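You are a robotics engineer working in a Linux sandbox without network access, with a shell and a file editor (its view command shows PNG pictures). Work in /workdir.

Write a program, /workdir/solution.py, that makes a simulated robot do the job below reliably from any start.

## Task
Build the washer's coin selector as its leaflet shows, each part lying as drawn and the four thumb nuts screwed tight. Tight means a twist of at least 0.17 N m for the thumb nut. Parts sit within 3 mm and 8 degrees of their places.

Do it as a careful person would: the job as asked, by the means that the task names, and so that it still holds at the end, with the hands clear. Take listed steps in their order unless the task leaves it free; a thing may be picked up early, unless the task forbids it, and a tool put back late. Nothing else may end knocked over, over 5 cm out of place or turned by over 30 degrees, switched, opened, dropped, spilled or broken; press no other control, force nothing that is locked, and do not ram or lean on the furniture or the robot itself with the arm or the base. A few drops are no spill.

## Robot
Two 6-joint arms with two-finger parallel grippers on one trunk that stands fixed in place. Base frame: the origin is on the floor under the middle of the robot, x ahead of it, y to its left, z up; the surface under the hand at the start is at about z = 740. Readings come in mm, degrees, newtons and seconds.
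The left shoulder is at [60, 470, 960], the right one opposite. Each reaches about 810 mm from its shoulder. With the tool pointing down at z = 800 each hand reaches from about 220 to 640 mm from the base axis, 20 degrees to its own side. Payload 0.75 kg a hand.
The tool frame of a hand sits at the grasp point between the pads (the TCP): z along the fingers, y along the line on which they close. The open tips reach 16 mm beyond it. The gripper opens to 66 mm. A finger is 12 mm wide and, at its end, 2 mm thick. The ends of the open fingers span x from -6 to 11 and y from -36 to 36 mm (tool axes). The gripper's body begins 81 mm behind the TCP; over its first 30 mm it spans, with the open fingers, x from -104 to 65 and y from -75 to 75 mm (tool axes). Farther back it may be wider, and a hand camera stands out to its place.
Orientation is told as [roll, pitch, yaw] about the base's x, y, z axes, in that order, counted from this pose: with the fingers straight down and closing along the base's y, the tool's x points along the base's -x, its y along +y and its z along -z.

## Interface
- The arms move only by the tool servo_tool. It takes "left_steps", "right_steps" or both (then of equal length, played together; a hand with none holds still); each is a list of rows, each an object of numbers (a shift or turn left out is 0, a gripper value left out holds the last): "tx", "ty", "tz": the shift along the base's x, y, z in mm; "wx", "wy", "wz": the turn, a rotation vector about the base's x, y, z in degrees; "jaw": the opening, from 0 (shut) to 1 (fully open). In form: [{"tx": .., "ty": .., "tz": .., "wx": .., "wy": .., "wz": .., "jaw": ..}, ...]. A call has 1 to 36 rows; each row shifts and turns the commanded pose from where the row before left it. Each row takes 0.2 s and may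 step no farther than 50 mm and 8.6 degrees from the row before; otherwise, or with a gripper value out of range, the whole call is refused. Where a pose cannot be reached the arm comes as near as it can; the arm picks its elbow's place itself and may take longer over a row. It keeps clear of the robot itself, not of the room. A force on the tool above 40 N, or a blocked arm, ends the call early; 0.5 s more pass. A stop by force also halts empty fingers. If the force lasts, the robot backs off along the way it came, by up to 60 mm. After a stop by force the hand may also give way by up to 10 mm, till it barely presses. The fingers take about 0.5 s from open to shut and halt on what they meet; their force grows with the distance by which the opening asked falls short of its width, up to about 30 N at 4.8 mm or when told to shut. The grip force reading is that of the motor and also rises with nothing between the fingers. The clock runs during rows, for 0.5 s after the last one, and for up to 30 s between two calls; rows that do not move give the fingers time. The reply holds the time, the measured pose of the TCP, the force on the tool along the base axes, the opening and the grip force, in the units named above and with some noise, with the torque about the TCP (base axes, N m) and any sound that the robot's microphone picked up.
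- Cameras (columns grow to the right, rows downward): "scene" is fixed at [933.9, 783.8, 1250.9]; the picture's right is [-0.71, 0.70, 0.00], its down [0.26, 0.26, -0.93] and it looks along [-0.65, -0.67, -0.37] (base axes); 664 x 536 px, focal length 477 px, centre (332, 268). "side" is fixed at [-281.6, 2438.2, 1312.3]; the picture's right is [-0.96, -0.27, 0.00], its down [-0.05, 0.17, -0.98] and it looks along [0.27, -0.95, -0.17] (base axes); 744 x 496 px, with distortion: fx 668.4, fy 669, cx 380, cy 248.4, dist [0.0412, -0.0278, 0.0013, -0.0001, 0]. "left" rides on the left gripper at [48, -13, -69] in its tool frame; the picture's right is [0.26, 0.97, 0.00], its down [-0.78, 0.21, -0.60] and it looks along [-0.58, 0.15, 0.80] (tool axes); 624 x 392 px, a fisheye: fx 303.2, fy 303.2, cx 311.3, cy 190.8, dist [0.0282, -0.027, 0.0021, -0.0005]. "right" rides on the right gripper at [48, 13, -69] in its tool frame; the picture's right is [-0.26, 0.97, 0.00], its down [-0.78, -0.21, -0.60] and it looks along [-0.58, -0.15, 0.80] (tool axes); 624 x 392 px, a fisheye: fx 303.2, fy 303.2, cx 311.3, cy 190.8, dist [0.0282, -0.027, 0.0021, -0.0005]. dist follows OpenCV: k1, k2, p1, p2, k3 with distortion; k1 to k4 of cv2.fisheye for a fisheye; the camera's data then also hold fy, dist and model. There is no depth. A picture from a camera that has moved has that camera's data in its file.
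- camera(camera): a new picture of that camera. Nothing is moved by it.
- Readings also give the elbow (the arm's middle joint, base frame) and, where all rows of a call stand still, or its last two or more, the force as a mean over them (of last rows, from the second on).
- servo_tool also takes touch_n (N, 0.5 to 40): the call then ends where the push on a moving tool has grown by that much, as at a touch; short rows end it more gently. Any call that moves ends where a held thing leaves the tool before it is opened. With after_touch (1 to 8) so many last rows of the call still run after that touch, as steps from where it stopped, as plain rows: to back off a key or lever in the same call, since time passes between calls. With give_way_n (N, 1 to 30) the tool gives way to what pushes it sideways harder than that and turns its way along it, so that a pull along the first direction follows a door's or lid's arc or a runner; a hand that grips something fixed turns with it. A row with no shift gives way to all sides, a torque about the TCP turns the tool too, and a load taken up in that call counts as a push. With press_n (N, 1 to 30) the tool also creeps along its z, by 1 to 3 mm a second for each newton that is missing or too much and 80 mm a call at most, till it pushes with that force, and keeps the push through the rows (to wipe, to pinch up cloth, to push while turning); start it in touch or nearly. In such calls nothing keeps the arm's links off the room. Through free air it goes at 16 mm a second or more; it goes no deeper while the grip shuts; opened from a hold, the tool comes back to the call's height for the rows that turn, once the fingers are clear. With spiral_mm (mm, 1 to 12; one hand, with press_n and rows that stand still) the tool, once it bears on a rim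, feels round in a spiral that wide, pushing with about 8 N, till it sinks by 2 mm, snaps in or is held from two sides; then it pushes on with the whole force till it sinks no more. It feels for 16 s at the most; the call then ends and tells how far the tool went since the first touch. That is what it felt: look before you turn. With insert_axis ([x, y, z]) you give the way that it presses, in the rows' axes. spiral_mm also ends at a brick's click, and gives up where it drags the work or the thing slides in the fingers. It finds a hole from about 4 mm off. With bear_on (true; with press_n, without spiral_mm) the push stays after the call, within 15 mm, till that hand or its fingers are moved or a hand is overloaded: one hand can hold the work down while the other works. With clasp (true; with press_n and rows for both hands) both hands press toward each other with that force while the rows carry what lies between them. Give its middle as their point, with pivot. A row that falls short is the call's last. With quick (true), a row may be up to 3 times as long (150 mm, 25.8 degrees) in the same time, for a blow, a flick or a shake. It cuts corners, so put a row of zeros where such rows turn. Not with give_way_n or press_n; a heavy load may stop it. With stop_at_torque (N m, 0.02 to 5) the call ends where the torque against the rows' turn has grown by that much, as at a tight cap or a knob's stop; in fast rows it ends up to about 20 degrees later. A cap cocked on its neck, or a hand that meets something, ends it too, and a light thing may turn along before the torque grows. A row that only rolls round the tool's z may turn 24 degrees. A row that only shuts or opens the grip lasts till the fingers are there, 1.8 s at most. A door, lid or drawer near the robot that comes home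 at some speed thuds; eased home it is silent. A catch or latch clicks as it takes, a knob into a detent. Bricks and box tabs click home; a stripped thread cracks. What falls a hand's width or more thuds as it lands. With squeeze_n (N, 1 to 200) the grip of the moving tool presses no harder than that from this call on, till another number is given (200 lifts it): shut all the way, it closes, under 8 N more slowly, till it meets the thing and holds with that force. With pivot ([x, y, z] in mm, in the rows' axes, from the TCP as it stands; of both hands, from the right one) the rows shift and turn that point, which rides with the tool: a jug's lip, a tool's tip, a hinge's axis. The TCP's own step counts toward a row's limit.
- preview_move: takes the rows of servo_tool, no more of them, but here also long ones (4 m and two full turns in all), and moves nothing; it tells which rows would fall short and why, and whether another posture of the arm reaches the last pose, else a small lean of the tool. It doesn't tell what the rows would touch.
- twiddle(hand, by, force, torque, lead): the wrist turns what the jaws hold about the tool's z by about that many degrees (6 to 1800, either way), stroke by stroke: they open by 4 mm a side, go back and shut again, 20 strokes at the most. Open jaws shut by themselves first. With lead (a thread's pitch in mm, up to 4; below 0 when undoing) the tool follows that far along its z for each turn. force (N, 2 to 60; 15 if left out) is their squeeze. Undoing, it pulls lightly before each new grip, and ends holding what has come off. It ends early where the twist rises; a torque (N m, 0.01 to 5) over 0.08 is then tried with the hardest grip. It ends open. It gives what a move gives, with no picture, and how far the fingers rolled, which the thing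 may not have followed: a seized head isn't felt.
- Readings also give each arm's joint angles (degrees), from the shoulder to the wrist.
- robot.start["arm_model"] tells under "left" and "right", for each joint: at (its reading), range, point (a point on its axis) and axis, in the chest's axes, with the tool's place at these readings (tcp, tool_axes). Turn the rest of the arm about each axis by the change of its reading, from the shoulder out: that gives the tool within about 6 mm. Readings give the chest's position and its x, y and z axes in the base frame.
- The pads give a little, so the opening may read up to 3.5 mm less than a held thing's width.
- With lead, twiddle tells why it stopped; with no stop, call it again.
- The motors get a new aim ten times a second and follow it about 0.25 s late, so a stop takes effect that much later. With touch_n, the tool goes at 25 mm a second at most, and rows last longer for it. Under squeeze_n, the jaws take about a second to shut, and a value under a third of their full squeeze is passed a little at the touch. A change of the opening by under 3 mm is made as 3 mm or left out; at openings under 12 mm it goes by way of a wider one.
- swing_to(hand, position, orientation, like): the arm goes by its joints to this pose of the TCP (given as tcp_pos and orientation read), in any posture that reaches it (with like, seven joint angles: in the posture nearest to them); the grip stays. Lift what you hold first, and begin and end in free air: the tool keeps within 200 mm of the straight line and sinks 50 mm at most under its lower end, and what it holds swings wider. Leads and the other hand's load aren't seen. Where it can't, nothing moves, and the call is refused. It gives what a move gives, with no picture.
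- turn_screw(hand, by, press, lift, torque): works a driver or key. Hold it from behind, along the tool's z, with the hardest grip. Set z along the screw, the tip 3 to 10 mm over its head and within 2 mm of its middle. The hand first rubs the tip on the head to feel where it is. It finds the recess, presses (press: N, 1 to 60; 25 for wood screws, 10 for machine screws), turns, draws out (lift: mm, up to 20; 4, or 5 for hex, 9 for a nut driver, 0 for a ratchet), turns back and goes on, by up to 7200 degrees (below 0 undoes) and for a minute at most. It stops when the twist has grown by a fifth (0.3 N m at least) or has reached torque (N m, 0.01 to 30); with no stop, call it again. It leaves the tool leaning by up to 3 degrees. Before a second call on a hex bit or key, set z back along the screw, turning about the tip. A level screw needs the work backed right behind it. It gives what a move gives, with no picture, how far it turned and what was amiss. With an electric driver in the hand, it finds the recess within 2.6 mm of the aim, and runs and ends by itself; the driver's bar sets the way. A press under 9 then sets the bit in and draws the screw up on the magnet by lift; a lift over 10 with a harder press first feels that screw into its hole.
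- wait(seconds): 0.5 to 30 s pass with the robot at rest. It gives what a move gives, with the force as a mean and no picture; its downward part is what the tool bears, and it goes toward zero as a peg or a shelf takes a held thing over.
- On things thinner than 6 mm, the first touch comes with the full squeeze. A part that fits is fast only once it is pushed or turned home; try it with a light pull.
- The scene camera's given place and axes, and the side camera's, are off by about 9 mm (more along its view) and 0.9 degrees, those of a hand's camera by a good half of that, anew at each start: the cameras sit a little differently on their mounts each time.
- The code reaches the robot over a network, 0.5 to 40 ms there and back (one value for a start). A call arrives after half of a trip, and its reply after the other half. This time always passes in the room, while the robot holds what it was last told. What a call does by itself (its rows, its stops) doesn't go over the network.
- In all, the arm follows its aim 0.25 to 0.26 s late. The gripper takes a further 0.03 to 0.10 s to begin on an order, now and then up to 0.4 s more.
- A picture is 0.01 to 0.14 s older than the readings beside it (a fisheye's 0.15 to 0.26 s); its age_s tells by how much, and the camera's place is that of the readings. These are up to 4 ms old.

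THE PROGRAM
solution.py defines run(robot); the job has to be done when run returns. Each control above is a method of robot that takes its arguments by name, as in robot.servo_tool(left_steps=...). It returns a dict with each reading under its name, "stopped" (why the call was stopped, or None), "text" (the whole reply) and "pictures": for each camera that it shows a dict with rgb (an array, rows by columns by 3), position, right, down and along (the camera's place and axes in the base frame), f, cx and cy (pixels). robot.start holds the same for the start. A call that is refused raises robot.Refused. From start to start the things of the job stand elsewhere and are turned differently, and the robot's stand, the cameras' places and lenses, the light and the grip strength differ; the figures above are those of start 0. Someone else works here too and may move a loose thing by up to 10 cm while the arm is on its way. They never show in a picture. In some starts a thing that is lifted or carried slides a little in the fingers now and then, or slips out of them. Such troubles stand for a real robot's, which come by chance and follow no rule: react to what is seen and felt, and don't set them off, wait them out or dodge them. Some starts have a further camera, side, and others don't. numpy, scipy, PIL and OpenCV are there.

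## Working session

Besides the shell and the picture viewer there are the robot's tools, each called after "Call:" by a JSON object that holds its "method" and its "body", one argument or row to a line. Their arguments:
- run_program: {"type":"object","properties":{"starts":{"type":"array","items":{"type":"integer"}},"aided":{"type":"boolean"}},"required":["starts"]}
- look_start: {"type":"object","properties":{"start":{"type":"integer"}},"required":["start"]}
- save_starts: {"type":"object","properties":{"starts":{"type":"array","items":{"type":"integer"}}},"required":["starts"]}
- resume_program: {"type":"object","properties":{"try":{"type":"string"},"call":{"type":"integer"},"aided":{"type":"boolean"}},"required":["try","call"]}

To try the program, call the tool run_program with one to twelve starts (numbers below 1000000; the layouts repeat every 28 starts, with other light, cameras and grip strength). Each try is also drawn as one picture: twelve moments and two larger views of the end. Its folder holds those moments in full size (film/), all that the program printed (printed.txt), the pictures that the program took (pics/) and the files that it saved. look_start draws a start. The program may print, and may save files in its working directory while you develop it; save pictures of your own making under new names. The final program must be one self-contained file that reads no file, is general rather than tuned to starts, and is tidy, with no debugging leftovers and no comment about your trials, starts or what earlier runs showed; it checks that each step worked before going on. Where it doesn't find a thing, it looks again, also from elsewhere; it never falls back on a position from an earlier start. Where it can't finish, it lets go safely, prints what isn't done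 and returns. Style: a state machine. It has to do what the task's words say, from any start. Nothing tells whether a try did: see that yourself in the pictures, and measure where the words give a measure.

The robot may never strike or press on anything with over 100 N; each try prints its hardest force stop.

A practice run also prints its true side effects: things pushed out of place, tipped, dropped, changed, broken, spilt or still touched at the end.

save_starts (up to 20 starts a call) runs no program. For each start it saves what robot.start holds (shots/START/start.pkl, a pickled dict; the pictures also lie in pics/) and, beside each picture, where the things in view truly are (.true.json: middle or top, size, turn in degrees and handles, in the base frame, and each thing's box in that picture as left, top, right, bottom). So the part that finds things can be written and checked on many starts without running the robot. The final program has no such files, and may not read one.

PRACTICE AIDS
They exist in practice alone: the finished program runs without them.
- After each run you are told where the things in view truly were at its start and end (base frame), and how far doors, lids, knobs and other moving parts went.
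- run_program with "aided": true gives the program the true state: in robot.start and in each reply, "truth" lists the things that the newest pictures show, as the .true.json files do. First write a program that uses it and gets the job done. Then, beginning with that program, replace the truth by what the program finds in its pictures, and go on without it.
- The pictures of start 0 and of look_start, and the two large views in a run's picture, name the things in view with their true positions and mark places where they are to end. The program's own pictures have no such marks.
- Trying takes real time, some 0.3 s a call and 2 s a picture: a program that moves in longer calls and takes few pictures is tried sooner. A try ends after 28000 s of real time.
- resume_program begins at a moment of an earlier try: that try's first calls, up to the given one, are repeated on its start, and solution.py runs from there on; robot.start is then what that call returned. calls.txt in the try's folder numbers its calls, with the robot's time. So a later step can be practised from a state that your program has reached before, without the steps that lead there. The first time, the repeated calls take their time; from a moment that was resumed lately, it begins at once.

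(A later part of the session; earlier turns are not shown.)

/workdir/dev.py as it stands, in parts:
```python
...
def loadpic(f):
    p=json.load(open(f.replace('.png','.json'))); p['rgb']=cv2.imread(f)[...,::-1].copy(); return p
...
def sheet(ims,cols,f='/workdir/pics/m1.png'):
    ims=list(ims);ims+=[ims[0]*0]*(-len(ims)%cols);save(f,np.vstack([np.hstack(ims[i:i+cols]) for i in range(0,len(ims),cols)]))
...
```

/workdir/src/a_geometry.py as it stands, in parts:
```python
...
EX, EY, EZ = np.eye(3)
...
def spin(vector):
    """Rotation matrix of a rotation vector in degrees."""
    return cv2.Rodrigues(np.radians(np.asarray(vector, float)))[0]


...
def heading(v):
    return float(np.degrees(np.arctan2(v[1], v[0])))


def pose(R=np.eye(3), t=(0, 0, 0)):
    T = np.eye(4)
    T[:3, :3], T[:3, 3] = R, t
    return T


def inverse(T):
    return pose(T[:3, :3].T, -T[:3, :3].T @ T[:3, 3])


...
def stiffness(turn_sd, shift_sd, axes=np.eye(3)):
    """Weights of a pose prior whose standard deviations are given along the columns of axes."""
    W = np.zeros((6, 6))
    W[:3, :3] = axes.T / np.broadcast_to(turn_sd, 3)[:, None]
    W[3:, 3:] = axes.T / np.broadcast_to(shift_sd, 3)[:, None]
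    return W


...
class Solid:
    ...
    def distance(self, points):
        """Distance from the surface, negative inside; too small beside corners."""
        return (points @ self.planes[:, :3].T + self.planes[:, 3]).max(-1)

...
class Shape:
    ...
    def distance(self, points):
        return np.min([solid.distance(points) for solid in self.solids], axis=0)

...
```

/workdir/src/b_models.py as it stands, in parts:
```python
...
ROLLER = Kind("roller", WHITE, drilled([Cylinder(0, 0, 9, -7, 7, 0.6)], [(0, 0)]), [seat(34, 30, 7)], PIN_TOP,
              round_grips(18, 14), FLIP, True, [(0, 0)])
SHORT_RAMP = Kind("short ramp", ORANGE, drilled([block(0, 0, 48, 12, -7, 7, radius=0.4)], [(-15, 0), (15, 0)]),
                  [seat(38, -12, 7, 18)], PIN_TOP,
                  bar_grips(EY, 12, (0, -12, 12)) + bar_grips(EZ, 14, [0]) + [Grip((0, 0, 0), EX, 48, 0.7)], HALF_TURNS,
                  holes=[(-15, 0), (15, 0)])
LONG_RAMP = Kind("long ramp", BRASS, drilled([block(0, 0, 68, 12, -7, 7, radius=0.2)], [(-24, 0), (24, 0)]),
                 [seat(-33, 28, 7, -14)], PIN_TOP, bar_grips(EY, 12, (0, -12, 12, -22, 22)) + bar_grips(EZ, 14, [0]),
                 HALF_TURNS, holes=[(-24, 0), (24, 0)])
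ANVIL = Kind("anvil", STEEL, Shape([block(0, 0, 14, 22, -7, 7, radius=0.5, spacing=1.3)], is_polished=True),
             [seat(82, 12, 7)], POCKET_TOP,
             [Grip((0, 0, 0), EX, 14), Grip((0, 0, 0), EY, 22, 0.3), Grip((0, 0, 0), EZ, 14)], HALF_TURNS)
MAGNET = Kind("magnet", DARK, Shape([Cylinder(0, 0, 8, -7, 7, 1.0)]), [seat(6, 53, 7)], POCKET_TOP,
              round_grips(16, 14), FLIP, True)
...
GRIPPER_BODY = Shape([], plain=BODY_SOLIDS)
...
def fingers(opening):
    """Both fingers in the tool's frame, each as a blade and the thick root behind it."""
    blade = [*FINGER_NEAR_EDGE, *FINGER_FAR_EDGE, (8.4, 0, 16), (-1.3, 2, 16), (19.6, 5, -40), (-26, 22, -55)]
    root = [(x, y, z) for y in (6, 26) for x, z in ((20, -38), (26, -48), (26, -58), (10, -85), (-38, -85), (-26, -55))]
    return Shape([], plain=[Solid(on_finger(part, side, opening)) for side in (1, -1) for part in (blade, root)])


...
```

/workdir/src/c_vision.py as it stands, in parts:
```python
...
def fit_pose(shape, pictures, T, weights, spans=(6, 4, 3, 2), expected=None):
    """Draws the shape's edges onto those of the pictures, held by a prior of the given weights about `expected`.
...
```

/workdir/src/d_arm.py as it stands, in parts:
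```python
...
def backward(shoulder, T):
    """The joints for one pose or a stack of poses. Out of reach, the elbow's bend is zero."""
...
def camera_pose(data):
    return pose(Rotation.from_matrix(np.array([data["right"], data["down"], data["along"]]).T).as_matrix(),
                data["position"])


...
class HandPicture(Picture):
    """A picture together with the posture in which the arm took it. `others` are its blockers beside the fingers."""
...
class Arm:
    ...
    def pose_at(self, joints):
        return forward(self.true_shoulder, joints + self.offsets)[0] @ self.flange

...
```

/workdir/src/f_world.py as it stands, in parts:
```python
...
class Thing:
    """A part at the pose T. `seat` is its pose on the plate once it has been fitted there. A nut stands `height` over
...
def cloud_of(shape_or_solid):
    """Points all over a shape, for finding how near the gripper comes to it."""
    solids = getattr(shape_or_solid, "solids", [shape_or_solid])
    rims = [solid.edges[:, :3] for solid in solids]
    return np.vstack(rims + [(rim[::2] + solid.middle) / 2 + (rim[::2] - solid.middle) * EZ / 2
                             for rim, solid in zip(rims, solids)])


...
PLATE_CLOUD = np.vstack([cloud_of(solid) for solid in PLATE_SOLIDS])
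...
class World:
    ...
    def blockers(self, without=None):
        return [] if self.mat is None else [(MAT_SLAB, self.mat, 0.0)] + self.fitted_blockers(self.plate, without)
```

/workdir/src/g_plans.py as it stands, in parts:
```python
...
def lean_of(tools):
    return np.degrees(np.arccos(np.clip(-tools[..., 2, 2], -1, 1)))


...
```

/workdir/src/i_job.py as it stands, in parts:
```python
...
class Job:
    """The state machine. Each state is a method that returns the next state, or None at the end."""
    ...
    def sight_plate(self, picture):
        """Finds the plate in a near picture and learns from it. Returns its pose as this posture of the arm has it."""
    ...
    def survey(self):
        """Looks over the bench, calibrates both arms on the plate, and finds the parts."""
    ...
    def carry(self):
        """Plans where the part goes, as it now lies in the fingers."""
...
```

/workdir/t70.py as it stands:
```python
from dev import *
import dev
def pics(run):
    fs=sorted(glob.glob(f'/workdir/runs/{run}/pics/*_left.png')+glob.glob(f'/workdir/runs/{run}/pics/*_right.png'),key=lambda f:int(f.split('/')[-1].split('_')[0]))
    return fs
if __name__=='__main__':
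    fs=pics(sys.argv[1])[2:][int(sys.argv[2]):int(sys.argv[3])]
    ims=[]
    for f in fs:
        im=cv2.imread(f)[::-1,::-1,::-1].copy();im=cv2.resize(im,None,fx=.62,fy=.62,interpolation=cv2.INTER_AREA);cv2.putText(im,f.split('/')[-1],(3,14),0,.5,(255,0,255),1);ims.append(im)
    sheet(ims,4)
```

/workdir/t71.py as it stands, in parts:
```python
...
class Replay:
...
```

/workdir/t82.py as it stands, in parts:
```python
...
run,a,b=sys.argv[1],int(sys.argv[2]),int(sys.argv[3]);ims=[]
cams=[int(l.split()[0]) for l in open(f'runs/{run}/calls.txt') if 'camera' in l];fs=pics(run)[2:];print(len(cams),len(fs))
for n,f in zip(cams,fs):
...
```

View /workdir/pics/m1.png

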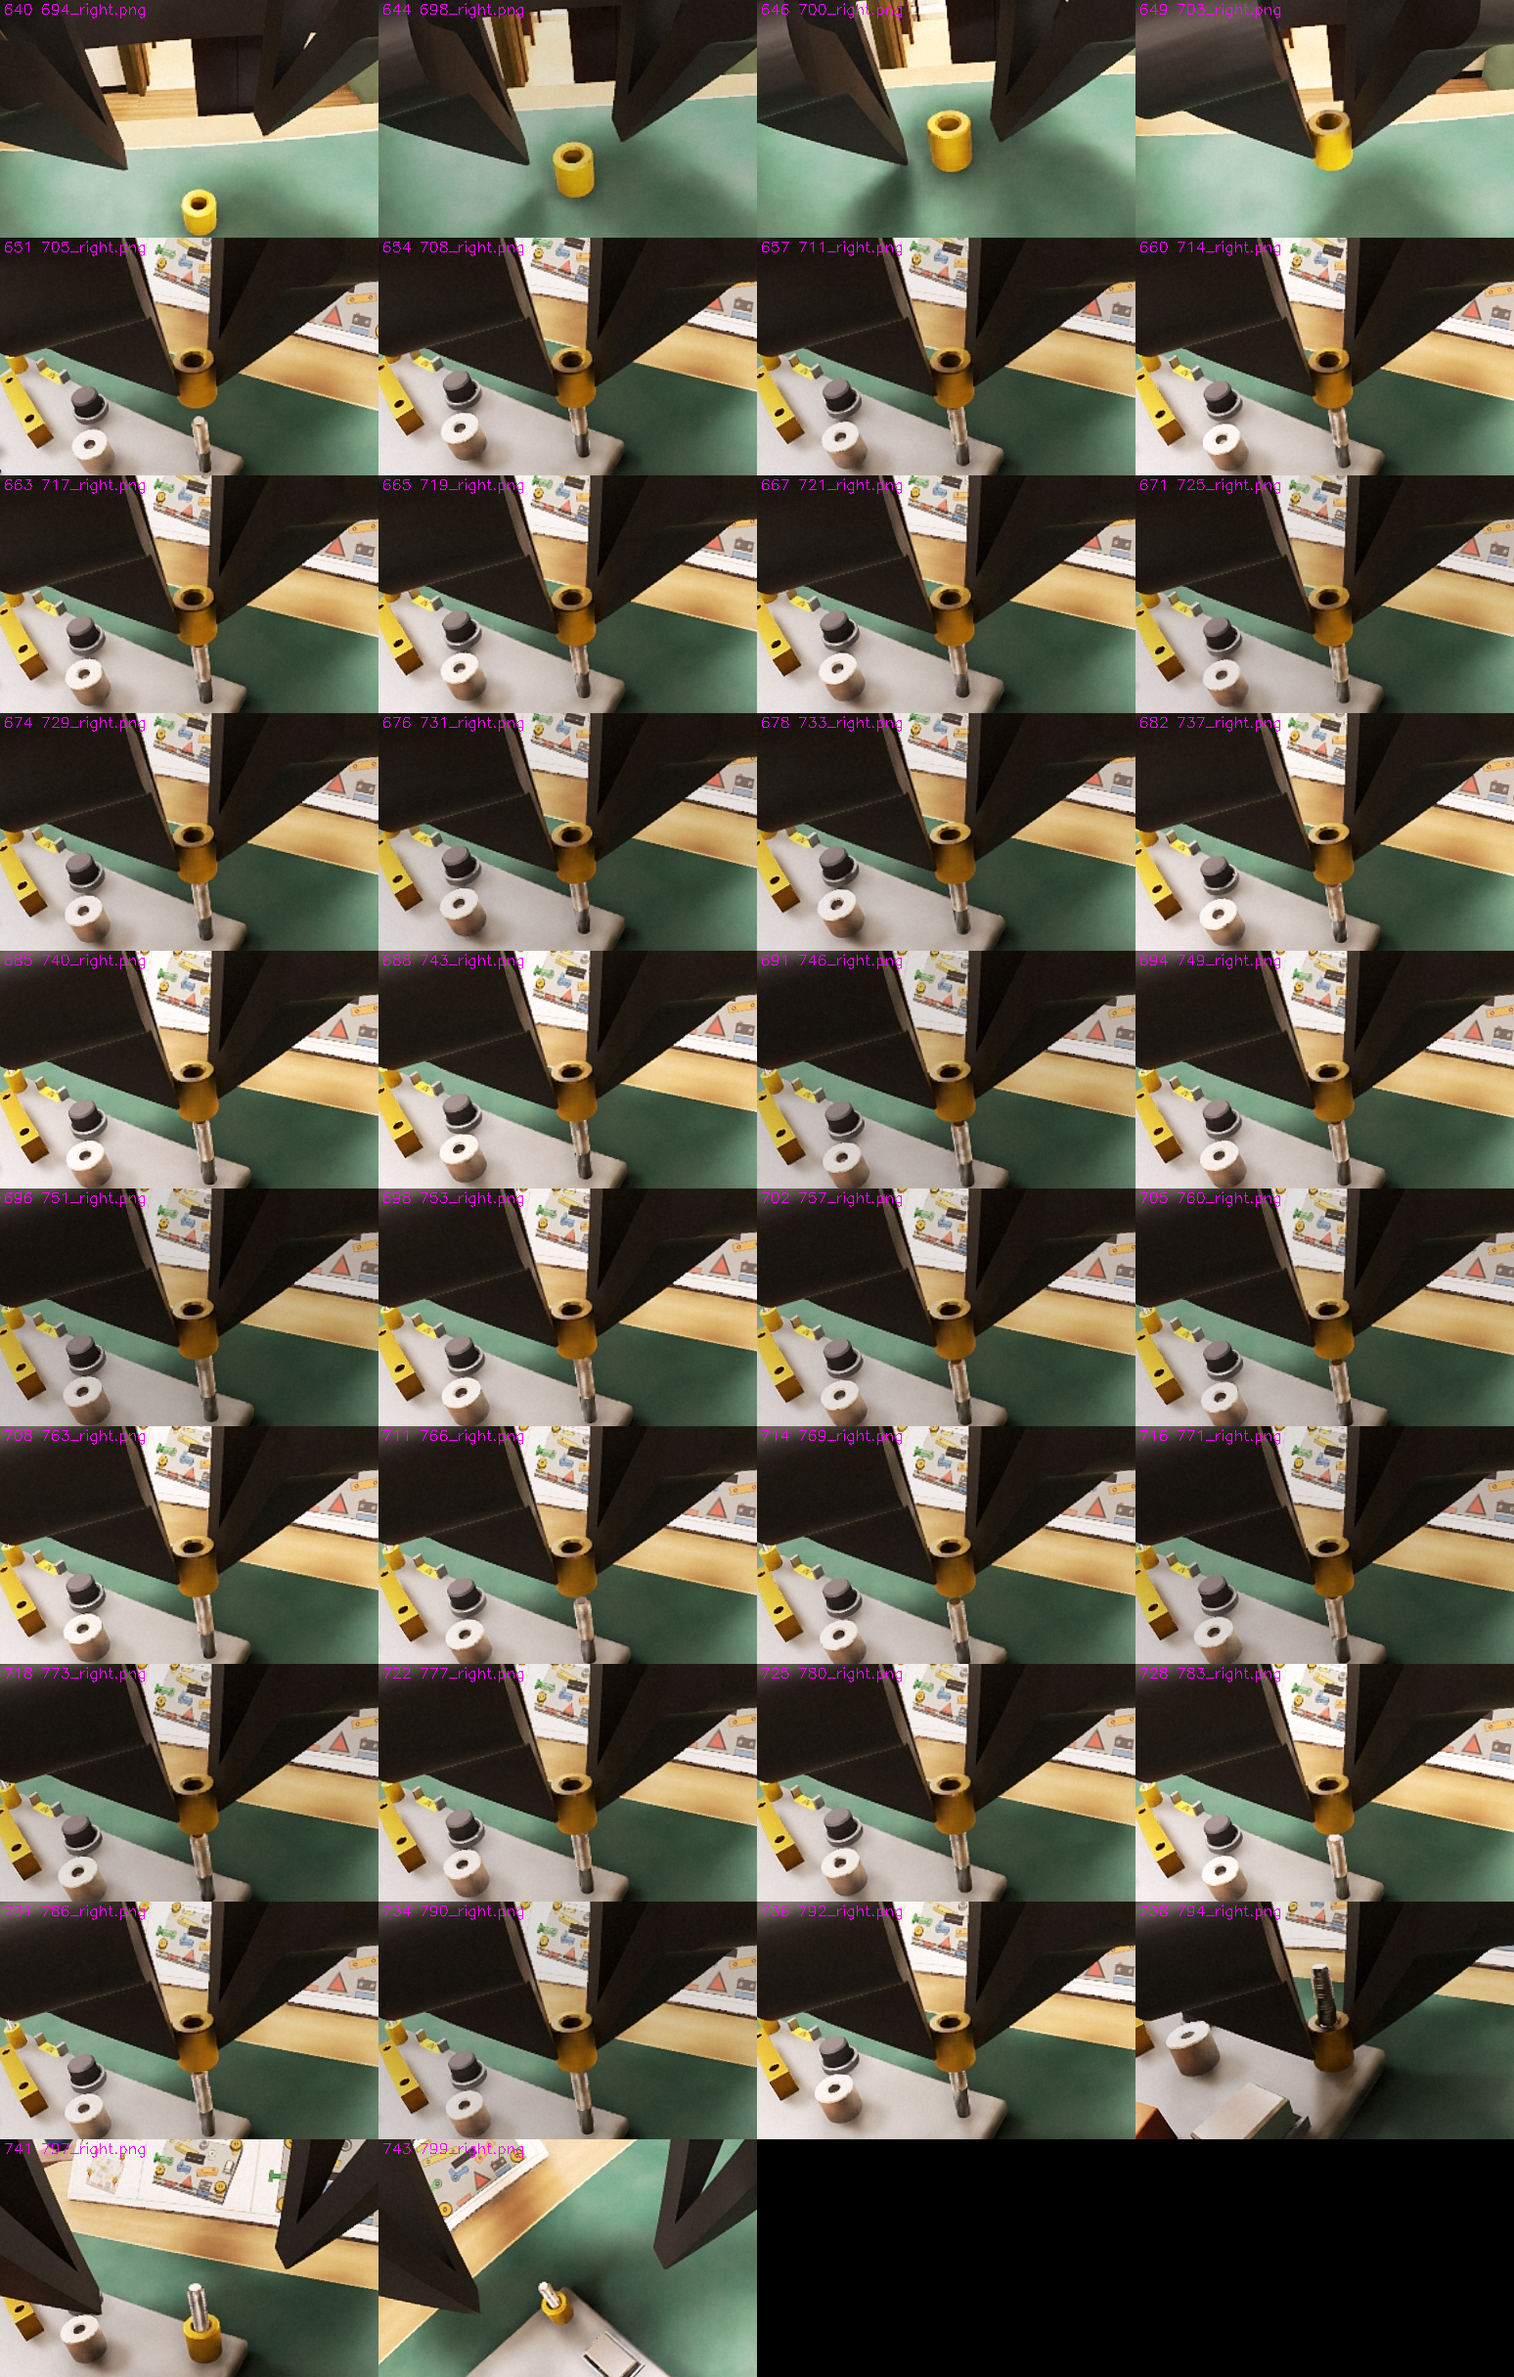

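```bash
cd /workdir && cat > t83.py <<'E'
from t70 import *
run=sys.argv[1];want=list(map(int,sys.argv[2:]));ims=[]
cams=[int(l.split()[0]) for l in open(f'runs/{run}/calls.txt') if 'camera' in l];fs=pics(run)[2:]
for w in want:
    i=int(np.argmin([abs(n-w) for n in cams]));f=fs[i]
    im=np.ascontiguousarray(cv2.imread(f)[::-1,::-1,::-1][120:363,120:507])
    cv2.putText(im,f'{cams[i]} '+f.split('_')[-1][:-4],(3,14),0,.5,(255,0,255),1);ims.append(im)
sheet(ims,4)
E
python3 t83.py 041_start654702 243 250 264 281 298 311 322 340 350 355 366 370 376 392 396 424 428 445 460 467 485 500 512 523 533 548 570 590 605 630 643 660 675 698 703 707
```

```text
(no output)
```

View /workdir/pics/m1.png

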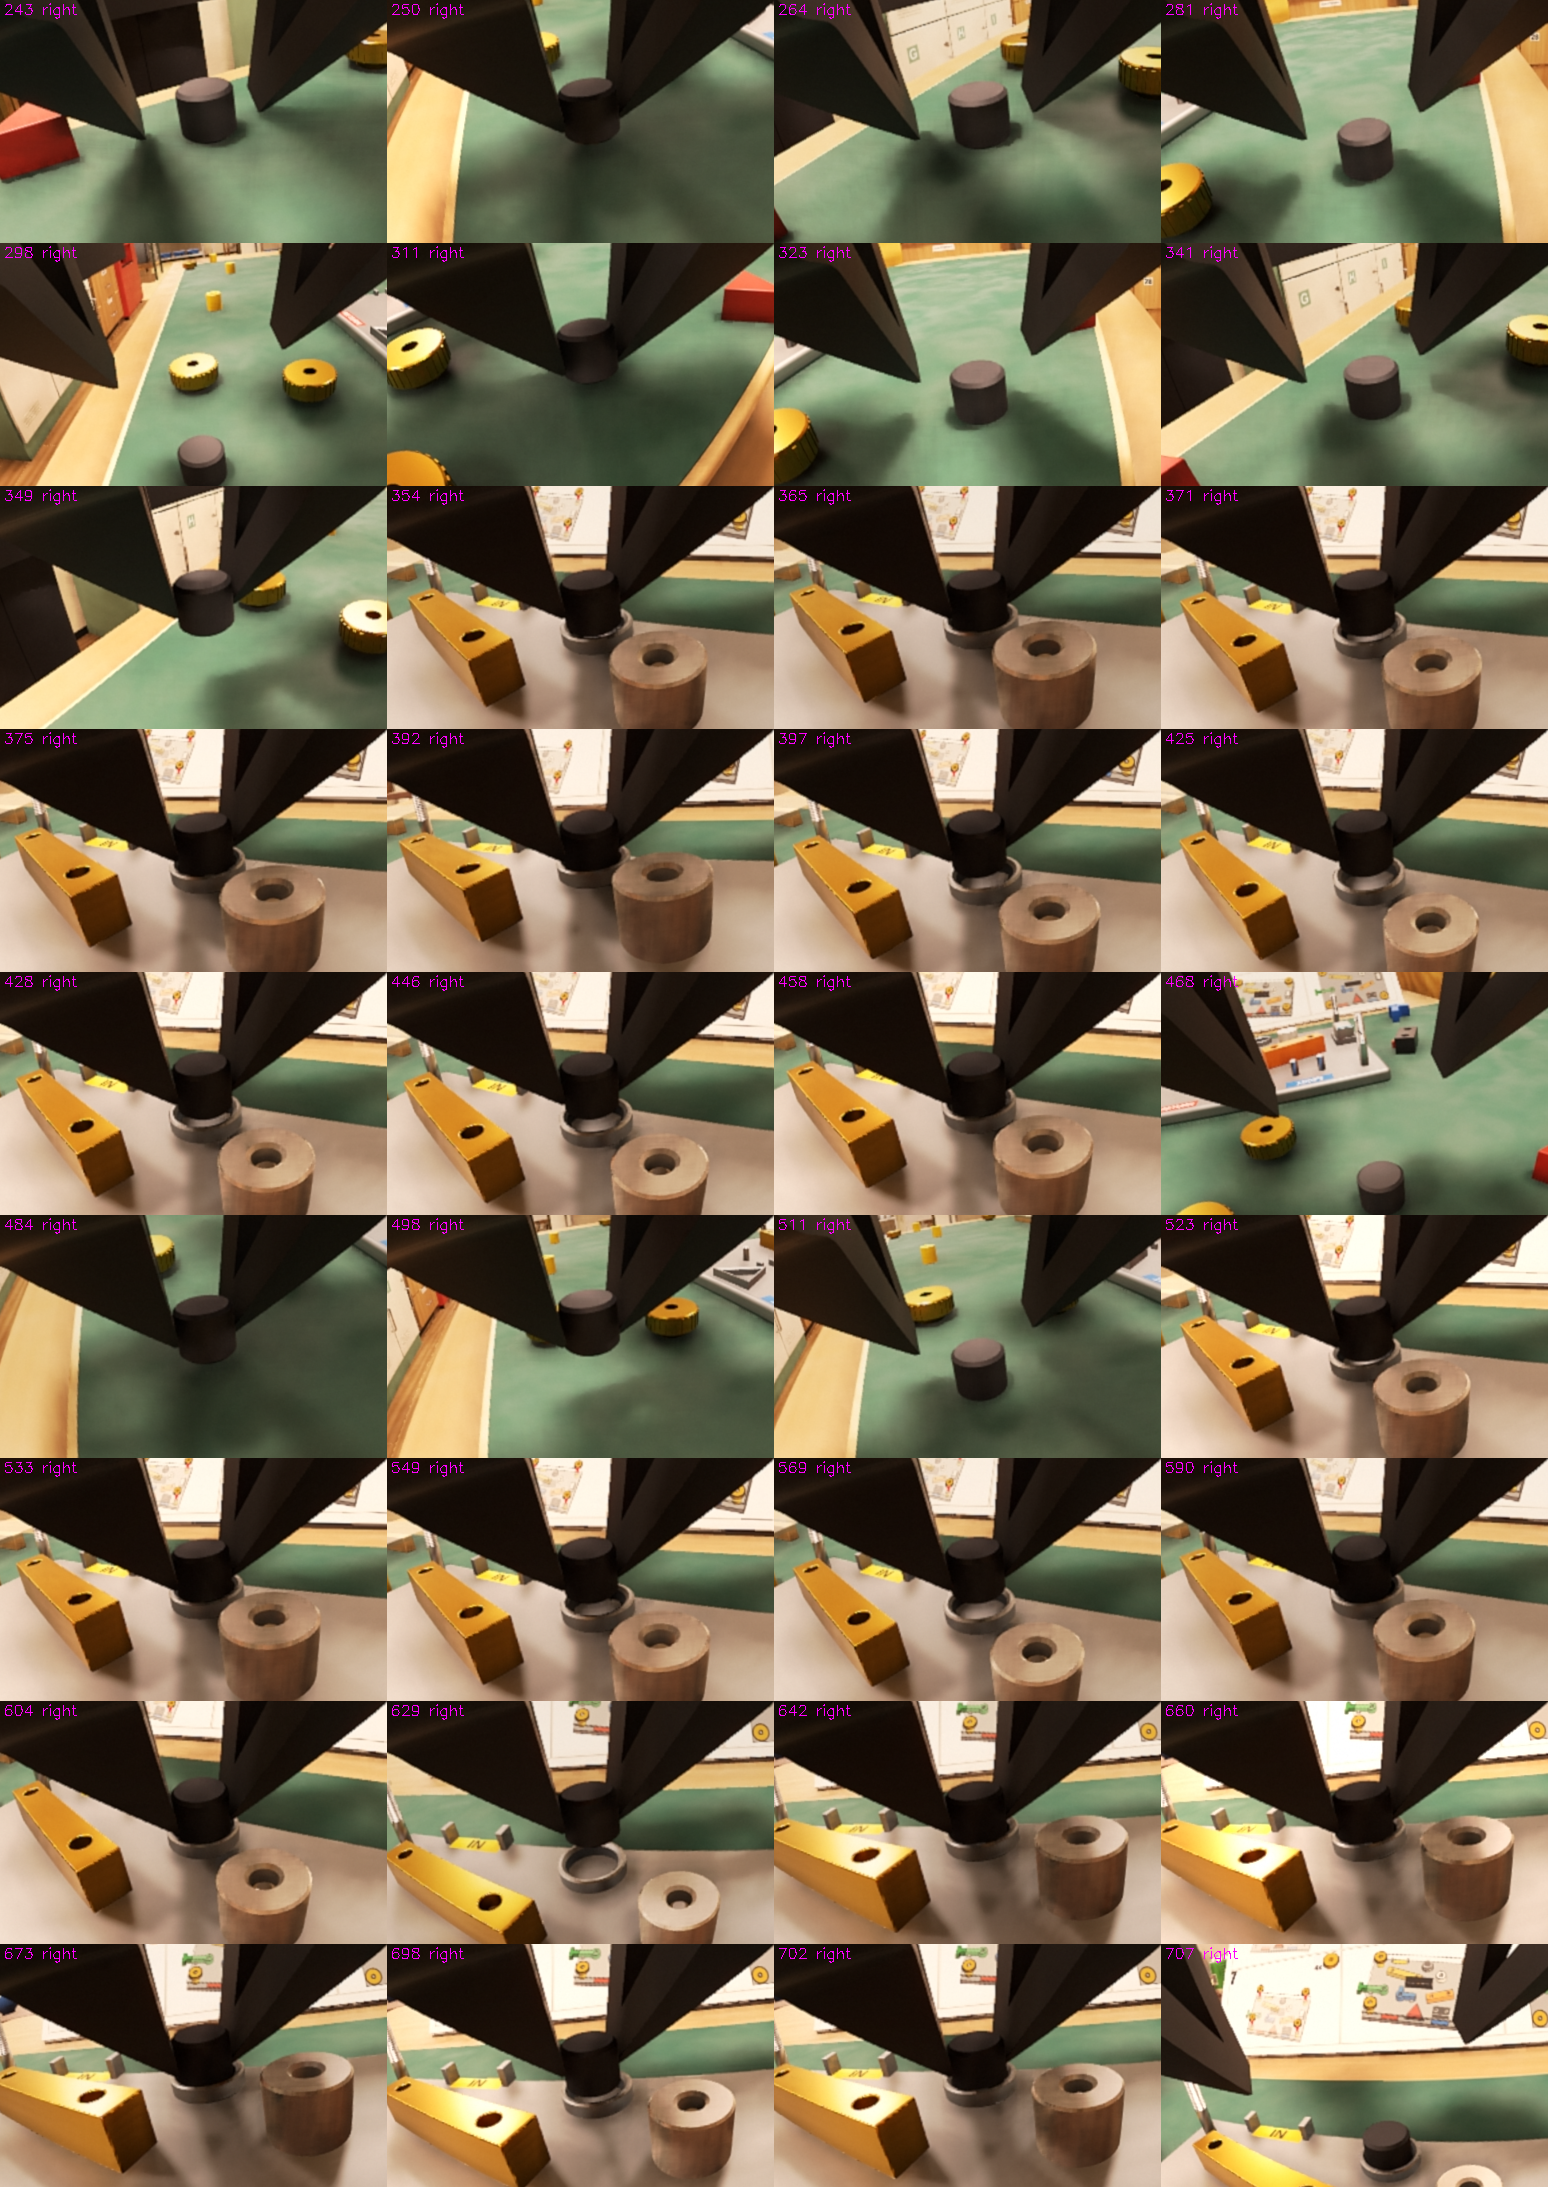

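```bash
cd /workdir && cat > t84.py <<'E'
from t71 import *
import io,contextlib
G=dev.__dict__;G['take_stock']=lambda *a,**k:[]
run=sys.argv[1];a,b=int(sys.argv[2]),int(sys.argv[3])
job=Job(Replay(run))
with contextlib.redirect_stdout(io.StringIO()): job.survey()
w=job.world
w.things=[Thing(k,None,seat=k.seats[0]) for k in (ROLLER,SHORT_RAMP,LONG_RAMP,ANVIL)]
cams=[int(l.split()[0]) for l in open(f'runs/{run}/calls.txt') if 'camera' in l];fs=pics(run)[2:];ims=[]
for n,f in zip(cams,fs):
    if not a<=n<=b: continue
    d=loadpic(f);arm=[x for x in job.arms if x.side in f][0]
    j=backward(arm.shoulder,camera_pose(d)@inverse(arm.given_mount));p=HandPicture(arm,d,j,15,w.blockers())
    up=p.tool[2,:3];R=p.tool[:3,:3].T@pose(spin(EZ*heading(p.tool[:3,1]))) [:3,:3]
    best=max((fit_pose(MAGNET.shape,[p],p.tool@pose(R,[x,0,z]),stiffness([1,2,1],[2,.15,2],p.tool[:3,:3]),(5,3,2)) for x in (1,3,5) for z in (11,13,15,17)),key=lambda f:f.score)
    p.blockers.append((MAGNET.shape,best.T,1.))
    try:
        with contextlib.redirect_stdout(io.StringIO()): P=job.sight_plate(p)
    except PlateLost: print(n,'lost');continue
    tool=arm.pose_at(j);held=inverse(p.tool)@best.T;m=(inverse(P@MAGNET.seats[0])@tool@held)[:3,3]
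    tl=inverse(P)@tool
    c=carry(tl,fingers(15).corners);cl=carry(inverse(tl),np.vstack([PLATE_CLOUD]+[carry(t.seat,cloud_of(t.kind.shape)) for t in w.things]))
    print(n,f'score {best.score:.2f} held',held[:3,3],'off seat',m,f'lean {lean_of(tool):.0f} bend {j[2]:.0f} fingergap {fingers(15).distance(cl).min():.1f} body {GRIPPER_BODY.distance(cl).min():.1f} tipz {c[:,2].min():.1f}')
E
python3 t84.py 041_start654702 350 460;python3 t84.py 041_start654702 625 703
```

```text
351 score 0.73 held [ 7.08 -0.15 12.13] off seat [ 1.42 -1.8  17.53] lean 38 bend 36 fingergap 12.9 body 24.1 tipz 20.6
354 score 0.65 held [ 6.88 -0.07 12.42] off seat [ 0.29 -1.54  4.99] lean 38 bend 35 fingergap 3.5 body 24.4 tipz 8.2
357 score 0.76 held [ 6.96 -0.17 12.37] off seat [ 0.89 -0.68  5.34] lean 38 bend 35 fingergap 3.6 body 24.8 tipz 8.6
360 score 0.73 held [ 7.1  -0.1  12.11] off seat [ 1.03 -0.19  6.45] lean 38 bend 35 fingergap 4.5 body 25.3 tipz 9.5
363 score 0.76 held [ 6.92 -0.15 12.48] off seat [-0.35 -0.29  6.48] lean 38 bend 35 fingergap 4.8 body 25.7 tipz 9.8
365 score 0.57 held [ 6.09 -0.18 13.11] off seat [-1.    0.96  1.98] lean 38 bend 35 fingergap 1.8 body 25.9 tipz 5.3
367 score 0.60 held [ 6.26 -0.19 13.08] off seat [-1.47  1.41  1.91] lean 39 bend 35 fingergap 1.3 body 25.6 tipz 5.2
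371 score 0.74 held [ 6.9  -0.17 12.47] off seat [ 0.06 -0.01  5.25] lean 38 bend 35 fingergap 3.8 body 25.6 tipz 8.4
373 score 0.53 held [ 6.16 -0.13 13.15] off seat [-1.07  0.9   1.91] lean 38 bend 35 fingergap 1.8 body 25.9 tipz 5.3
375 score 0.58 held [ 5.94 -0.16 13.57] off seat [-1.8   1.99  1.62] lean 39 bend 35 fingergap 1.2 body 25.7 tipz 5.2
379 score 0.75 held [ 7.11 -0.14 12.07] off seat [ 0.43 -0.5   8.44] lean 38 bend 35 fingergap 6.2 body 25.5 tipz 11.5
382 score 0.76 held [ 7.17 -0.09 11.94] off seat [-0.55 -0.98  7.15] lean 38 bend 35 fingergap 4.9 body 25.9 tipz 10.1
385 score 0.69 held [ 6.98  0.01 12.55] off seat [ 0.48 -0.55  3.65] lean 38 bend 35 fingergap 2.4 body 25.1 tipz 7.0
388 score 0.77 held [ 7.02 -0.13 12.24] off seat [-0.14 -0.07  8.02] lean 38 bend 35 fingergap 5.7 body 25.9 tipz 11.1
390 score 0.65 held [ 6.96 -0.19 12.06] off seat [ 0.1  -0.01  3.04] lean 38 bend 35 fingergap 2.2 body 25.8 tipz 6.0
392 score 0.55 held [ 5.99 -0.11 10.99] off seat [ 0.76 -1.25  3.56] lean 41 bend 41 fingergap 1.2 body 23.5 tipz 5.2
397 score 0.70 held [ 6.28 -0.12 12.43] off seat [-1.41  0.59  6.35] lean 38 bend 34 fingergap 4.2 body 26.4 tipz 9.2
400 score 0.69 held [ 6.27 -0.09 12.37] off seat [-0.46  0.21  7.01] lean 33 bend 23 fingergap 4.5 body 26.0 tipz 9.7
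402 score 0.58 held [ 5.72 -0.   13.2 ] off seat [-1.43  0.88  1.86] lean 33 bend 23 fingergap 1.3 body 26.2 tipz 5.0
404 score 0.58 held [ 6.05 -0.03 12.7 ] off seat [-1.12  0.7   2.09] lean 33 bend 23 fingergap 1.5 body 26.1 tipz 5.0
408 score 0.68 held [ 5.85 -0.19 12.77] off seat [ 2.88 -0.55  4.55] lean 31 bend 22 fingergap 2.8 body 24.5 tipz 7.4
411 score 0.70 held [ 6.8 -0.2 11.5] off seat [ 1.64 -3.08  5.12] lean 32 bend 23 fingergap 2.7 body 24.9 tipz 7.4
414 score 0.73 held [ 6.1  -0.14 12.39] off seat [-0.6  -0.19  6.47] lean 34 bend 28 fingergap 4.0 body 26.7 tipz 9.1
417 score 0.72 held [ 5.88 -0.18 12.73] off seat [ 0.87 -0.72  7.25] lean 34 bend 27 fingergap 5.0 body 25.0 tipz 10.1
419 score 0.64 held [ 6.02 -0.09 12.5 ] off seat [-1.04  0.65  2.42] lean 35 bend 27 fingergap 1.7 body 26.2 tipz 5.1
421 score 0.64 held [ 5.69 -0.29 12.56] off seat [-0.04  0.3   2.47] lean 34 bend 28 fingergap 0.9 body 25.8 tipz 5.1
425 score 0.80 held [ 5.93 -0.18 12.63] off seat [-0.51  0.27  7.43] lean 34 bend 28 fingergap 4.9 body 26.2 tipz 10.2
428 score 0.74 held [ 6.3  -0.08 11.81] off seat [ 0.8  -0.11  5.93] lean 34 bend 27 fingergap 3.6 body 25.9 tipz 8.3
431 score 0.72 held [ 6.11 -0.1  12.21] off seat [ 0.46 -0.98  5.58] lean 34 bend 28 fingergap 3.4 body 25.7 tipz 8.1
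434 score 0.80 held [ 5.91 -0.18 12.66] off seat [-0.12 -0.37  7.86] lean 34 bend 27 fingergap 5.5 body 26.0 tipz 10.7
436 score 0.65 held [ 5.34 -0.18 13.22] off seat [-0.81  0.7   2.12] lean 34 bend 27 fingergap 0.8 body 26.0 tipz 5.1
438 score 0.59 held [ 5.68 -0.24 12.5 ] off seat [-1.04  0.35  2.55] lean 35 bend 30 fingergap 1.1 body 27.6 tipz 5.1
443 score 0.60 held [ 5.87 -0.13 12.37] off seat [-0.99  0.99  4.9 ] lean 34 bend 27 fingergap 2.9 body 25.9 tipz 7.5
446 score 0.67 held [ 5.71 -0.18 12.84] off seat [-1.35  1.12  6.31] lean 34 bend 27 fingergap 4.3 body 26.1 tipz 9.2
448 score 0.61 held [ 5.77  0.04 12.83] off seat [-1.46  0.96  2.34] lean 34 bend 27 fingergap 1.7 body 26.3 tipz 5.2
450 score 0.61 held [ 6.1   0.03 12.43] off seat [-1.09  0.73  2.46] lean 34 bend 26 fingergap 1.7 body 26.3 tipz 5.2
454 score 0.71 held [ 5.77 -0.12 12.49] off seat [ 1.2  -1.56  7.66] lean 33 bend 26 fingergap 4.9 body 24.4 tipz 10.2
456 score 0.73 held [ 5.45 -0.04 13.3 ] off seat [-0.3  -0.26  3.12] lean 34 bend 27 fingergap 2.1 body 25.8 tipz 6.2
458 score 0.68 held [ 5.64 -0.16 12.7 ] off seat [-0.12  0.47  2.32] lean 34 bend 26 fingergap 0.8 body 25.8 tipz 5.0
627 score 0.80 held [ 6.12 -0.05 11.62] off seat [  54.44 -211.36   18.63] lean 35 bend 52 fingergap 58.9 body 91.4 tipz 20.7
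629 score 0.78 held [ 6.   -0.05 11.93] off seat [ 2.21 -0.4  14.89] lean 32 bend 25 fingergap 10.3 body 32.1 tipz 16.8
632 score 0.73 held [ 5.35 -0.07 12.96] off seat [-0.08 -1.88  5.33] lean 38 bend 37 fingergap 3.2 body 23.3 tipz 7.8
635 score 0.73 held [ 5.69 -0.03 12.39] off seat [ 0.86 -0.22  7.05] lean 38 bend 37 fingergap 4.2 body 24.9 tipz 9.3
638 score 0.79 held [ 5.71 -0.06 12.4 ] off seat [-0.04 -1.11  6.64] lean 38 bend 36 fingergap 3.9 body 24.7 tipz 8.9
640 score 0.65 held [ 4.98 -0.11 13.24] off seat [-0.97  0.94  2.34] lean 39 bend 37 fingergap 1.1 body 25.5 tipz 4.8
642 score 0.65 held [ 5.29 -0.06 12.73] off seat [-0.77  0.46  2.5 ] lean 38 bend 36 fingergap 1.0 body 25.5 tipz 4.8
646 score 0.76 held [ 5.87  0.   12.06] off seat [ 0.81 -1.41  7.17] lean 38 bend 37 fingergap 4.4 body 24.3 tipz 9.3
649 score 0.71 held [ 5.58 -0.09 12.61] off seat [-0.25 -0.19  7.06] lean 38 bend 36 fingergap 4.3 body 25.4 tipz 9.4
652 score 0.78 held [ 6.04  0.06 12.17] off seat [ 0.69 -2.5   4.76] lean 38 bend 37 fingergap 2.5 body 23.5 tipz 6.9
655 score 0.63 held [ 5.88 -0.05 11.73] off seat [ 0.94 -0.33  8.54] lean 38 bend 36 fingergap 5.1 body 25.3 tipz 10.4
658 score 0.73 held [ 5.81 -0.05 12.15] off seat [ 0.17 -0.84  7.54] lean 38 bend 36 fingergap 4.4 body 25.0 tipz 9.6
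660 score 0.63 held [ 5.13 -0.09 12.99] off seat [-0.85  0.65  2.45] lean 38 bend 36 fingergap 1.1 body 25.5 tipz 4.8
662 score 0.64 held [ 4.99 -0.09 13.23] off seat [-1.29  1.47  2.19] lean 39 bend 36 fingergap 1.2 body 24.9 tipz 4.6
666 score 0.75 held [ 5.51 -0.11 12.7 ] off seat [ 0.09 -1.28  6.  ] lean 38 bend 37 fingergap 3.5 body 24.2 tipz 8.3
669 score 0.78 held [ 5.66 -0.12 12.42] off seat [ 0.46 -0.6   6.27] lean 38 bend 36 fingergap 3.7 body 24.7 tipz 8.6
671 score 0.69 held [ 6.13 -0.07 11.4 ] off seat [ 0.48 -1.    3.65] lean 38 bend 36 fingergap 1.4 body 25.2 tipz 5.5
673 score 0.60 held [ 4.3  -0.19 13.88] off seat [-1.29  1.71  2.28] lean 41 bend 40 fingergap 1.0 body 22.0 tipz 4.7
678 score 0.62 held [ 5.7  -0.09 12.17] off seat [-0.17 -0.09  7.42] lean 38 bend 36 fingergap 4.5 body 25.6 tipz 9.5
680 score 0.70 held [ 4.84 -0.06 13.54] off seat [-1.23  1.22  2.21] lean 38 bend 36 fingergap 1.0 body 24.6 tipz 4.5
682 score 0.66 held [ 4.99 -0.1  13.29] off seat [-1.5   1.5   2.04] lean 38 bend 36 fingergap 1.0 body 24.1 tipz 4.3
686 score 0.75 held [ 5.59 -0.08 12.51] off seat [ 0.16 -1.6   7.24] lean 37 bend 36 fingergap 4.3 body 24.3 tipz 9.3
689 score 0.76 held [ 5.81  0.01 12.11] off seat [ 1.19 -1.14  7.41] lean 38 bend 36 fingergap 4.4 body 24.5 tipz 9.4
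692 score 0.77 held [ 5.69 -0.08 12.26] off seat [ 0.73 -2.82  7.26] lean 37 bend 36 fingergap 4.3 body 23.1 tipz 9.3
695 score 0.64 held [ 5.93 -0.07 11.97] off seat [ 1.69 -2.65  5.26] lean 38 bend 37 fingergap 2.9 body 23.0 tipz 7.3
698 score 0.80 held [ 6.96 -0.12 14.34] off seat [-0.14 -1.17  5.83] lean 37 bend 36 fingergap 5.2 body 24.6 tipz 10.2
700 score 0.75 held [ 6.9  -0.09 14.54] off seat [ 0.16 -0.21  3.24] lean 38 bend 36 fingergap 3.1 body 25.0 tipz 8.0
702 score 0.49 held [ 5.7  -0.05 14.8 ] off seat [-0.75  1.27  1.59] lean 38 bend 36 fingergap 1.7 body 25.4 tipz 5.8
```

```bash
cd /workdir && cmp solution.py final_v11.py && echo same && wc solution.py && python3 -m py_compile solution.py && echo compiles && grep -nE "open\(|np\.load|pickle|imread|imwrite|np\.save|truth|DEBUG|debug|TODO|trial|earlier run|start [0-9]" solution.py | head -20; echo ---; grep -nE "^(import|from) " solution.py; echo ---; grep -n "print(" solution.py; echo ---; sed -n 1,40p solution.py
```

```text
same
  2569  15967 128528 solution.py
compiles
---
11:import copy
12:import os
13:import time
14:from collections import Counter
15:from functools import lru_cache, partial
16:from itertools import product
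20:import cv2
21:import numpy as np
22:from scipy.linalg import block_diag
23:from scipy.optimize import linear_sum_assignment
24:from scipy.spatial import ConvexHull, cKDTree
25:from scipy.spatial.transform import Rotation
---
1996:                print(f"A move was stopped: {error}")
2001:                print(f"A step could not be worked out: {error!r}")
2426:        print(f"The {thing.kind.name} does not sit in its place and is fitted again.")
2516:            print(f"A nut is tight: it has taken twists of {screwing.firm[0]:.2f} and {taken:.2f} N m.")
2531:        print(f"The {self.thing.kind.name} has slipped out of the fingers.")
2564:        print("Not done: " + ", ".join(undone) if undone else "The coin selector is built.")
---
"""Builds the washer's coin selector as its leaflet shows.

The hand cameras survey the bench, and everything is found by fitting models of its edges to their pictures. The base
plate also serves to calibrate the arms. Part by part, in the leaflet's order, the planner picks an arm and a hold;
a part that is toppled or cannot go straight to its seat is first laid down anew on the mat. Each part is lined up
over its seat by sight and checked there from several sides. The nuts are turned down in strokes and nipped up until
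the wrist reads their twist. The state machine that runs all this is the class Job, at the end of the file.

Lengths are in mm and angles in degrees. A pose is a 4 x 4 matrix.
"""
import copy
import os
import time
from collections import Counter
from functools import lru_cache, partial
from itertools import product

os.environ.setdefault("OPENBLAS_NUM_THREADS", "1")

import cv2
import numpy as np
from scipy.linalg import block_diag
from scipy.optimize import linear_sum_assignment
from scipy.spatial import ConvexHull, cKDTree
from scipy.spatial.transform import Rotation

# ------------------------------------------------------------------------------------------------ poses

EX, EY, EZ = np.eye(3)
TOOL_DOWN = np.diag([-1.0, 1.0, -1.0])


def unit(v):
    v = np.asarray(v, float)
    return v / np.maximum(np.linalg.norm(v, axis=-1, keepdims=True), 1e-9)


def spin(vector):
    """Rotation matrix of a rotation vector in degrees."""
    return cv2.Rodrigues(np.radians(np.asarray(vector, float)))[0]
```

```bash
cd /workdir && ls -d */ | head -40; ls -t tries 2>/dev/null | head -20; grep -nE "#" solution.py | wc -l; grep -nE "#" solution.py | head -150
```

```text
__pycache__/
pics/
runs/
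shots/
src/
src_bak1/
src_bak10/
src_bak11/
src_bak2/
src_bak3/
src_bak4/
src_bak5/
src_bak6/
src_bak7/
src_bak8/
src_bak9/
start0/
28
27:# ------------------------------------------------------------------------------------------------ poses
111:# ------------------------------------------------------------------------------------------------ shapes
256:# ------------------------------------------------------------------------------------------------ the kit
306:# A tint is a range of hue, saturation and value.
400:# The bench is told in the frame of the mat's top face, with u to the right and v away from the robot.
408:# The beam on which the robot's arms stand, in the base frame, with the berth that the robot gives it.
411:# ------------------------------------------------------------------------------------------------ the gripper
415:# Behind the fingers, in the tool's frame: their rail, the wrist, the hand camera, and the bracket opposite it.
453:# ------------------------------------------------------------------------------------------------ pictures
645:# ------------------------------------------------------------------------------------------------ the arms
945:# ------------------------------------------------------------------------------------------------ calibration
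968:# The logarithms of red, green and blue over green with which a camera without a cast shows the fingers, and the share
969:# of its cast on these dark things that it has on light ones.
1087:# ------------------------------------------------------------------------------------------------ what is where
1143:# A part is not expected to lie with its centre of mass higher than this.
1299:# ------------------------------------------------------------------------------------------------ choosing a hold
1305:# What it costs to stand a toppled part on its head, where that looks the same as on its foot.
1674:# ------------------------------------------------------------------------------------------------ finding things
1921:# The anvil's plain outline is matched by many things, and the clear cover's faint one is never matched well.
1953:# ------------------------------------------------------------------------------------------------ the job
1957:# Views of the plate for calibration: the tool's turn, its least lean, its distance, and the aim's offset.
1959:# Tries at getting a part in: by how much it is shifted from where it seems to belong, or None for feeling round.
1962:# The least friction of the wrist that is taken off a twist, and how often a nut is nipped up at the most.
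2008:    # ---- moving and looking
2116:    # ---- states: taking stock
2194:    # ---- states: moving a part
2443:    # ---- states: screwing a nut down
2526:    # ---- states: troubles and the end
```

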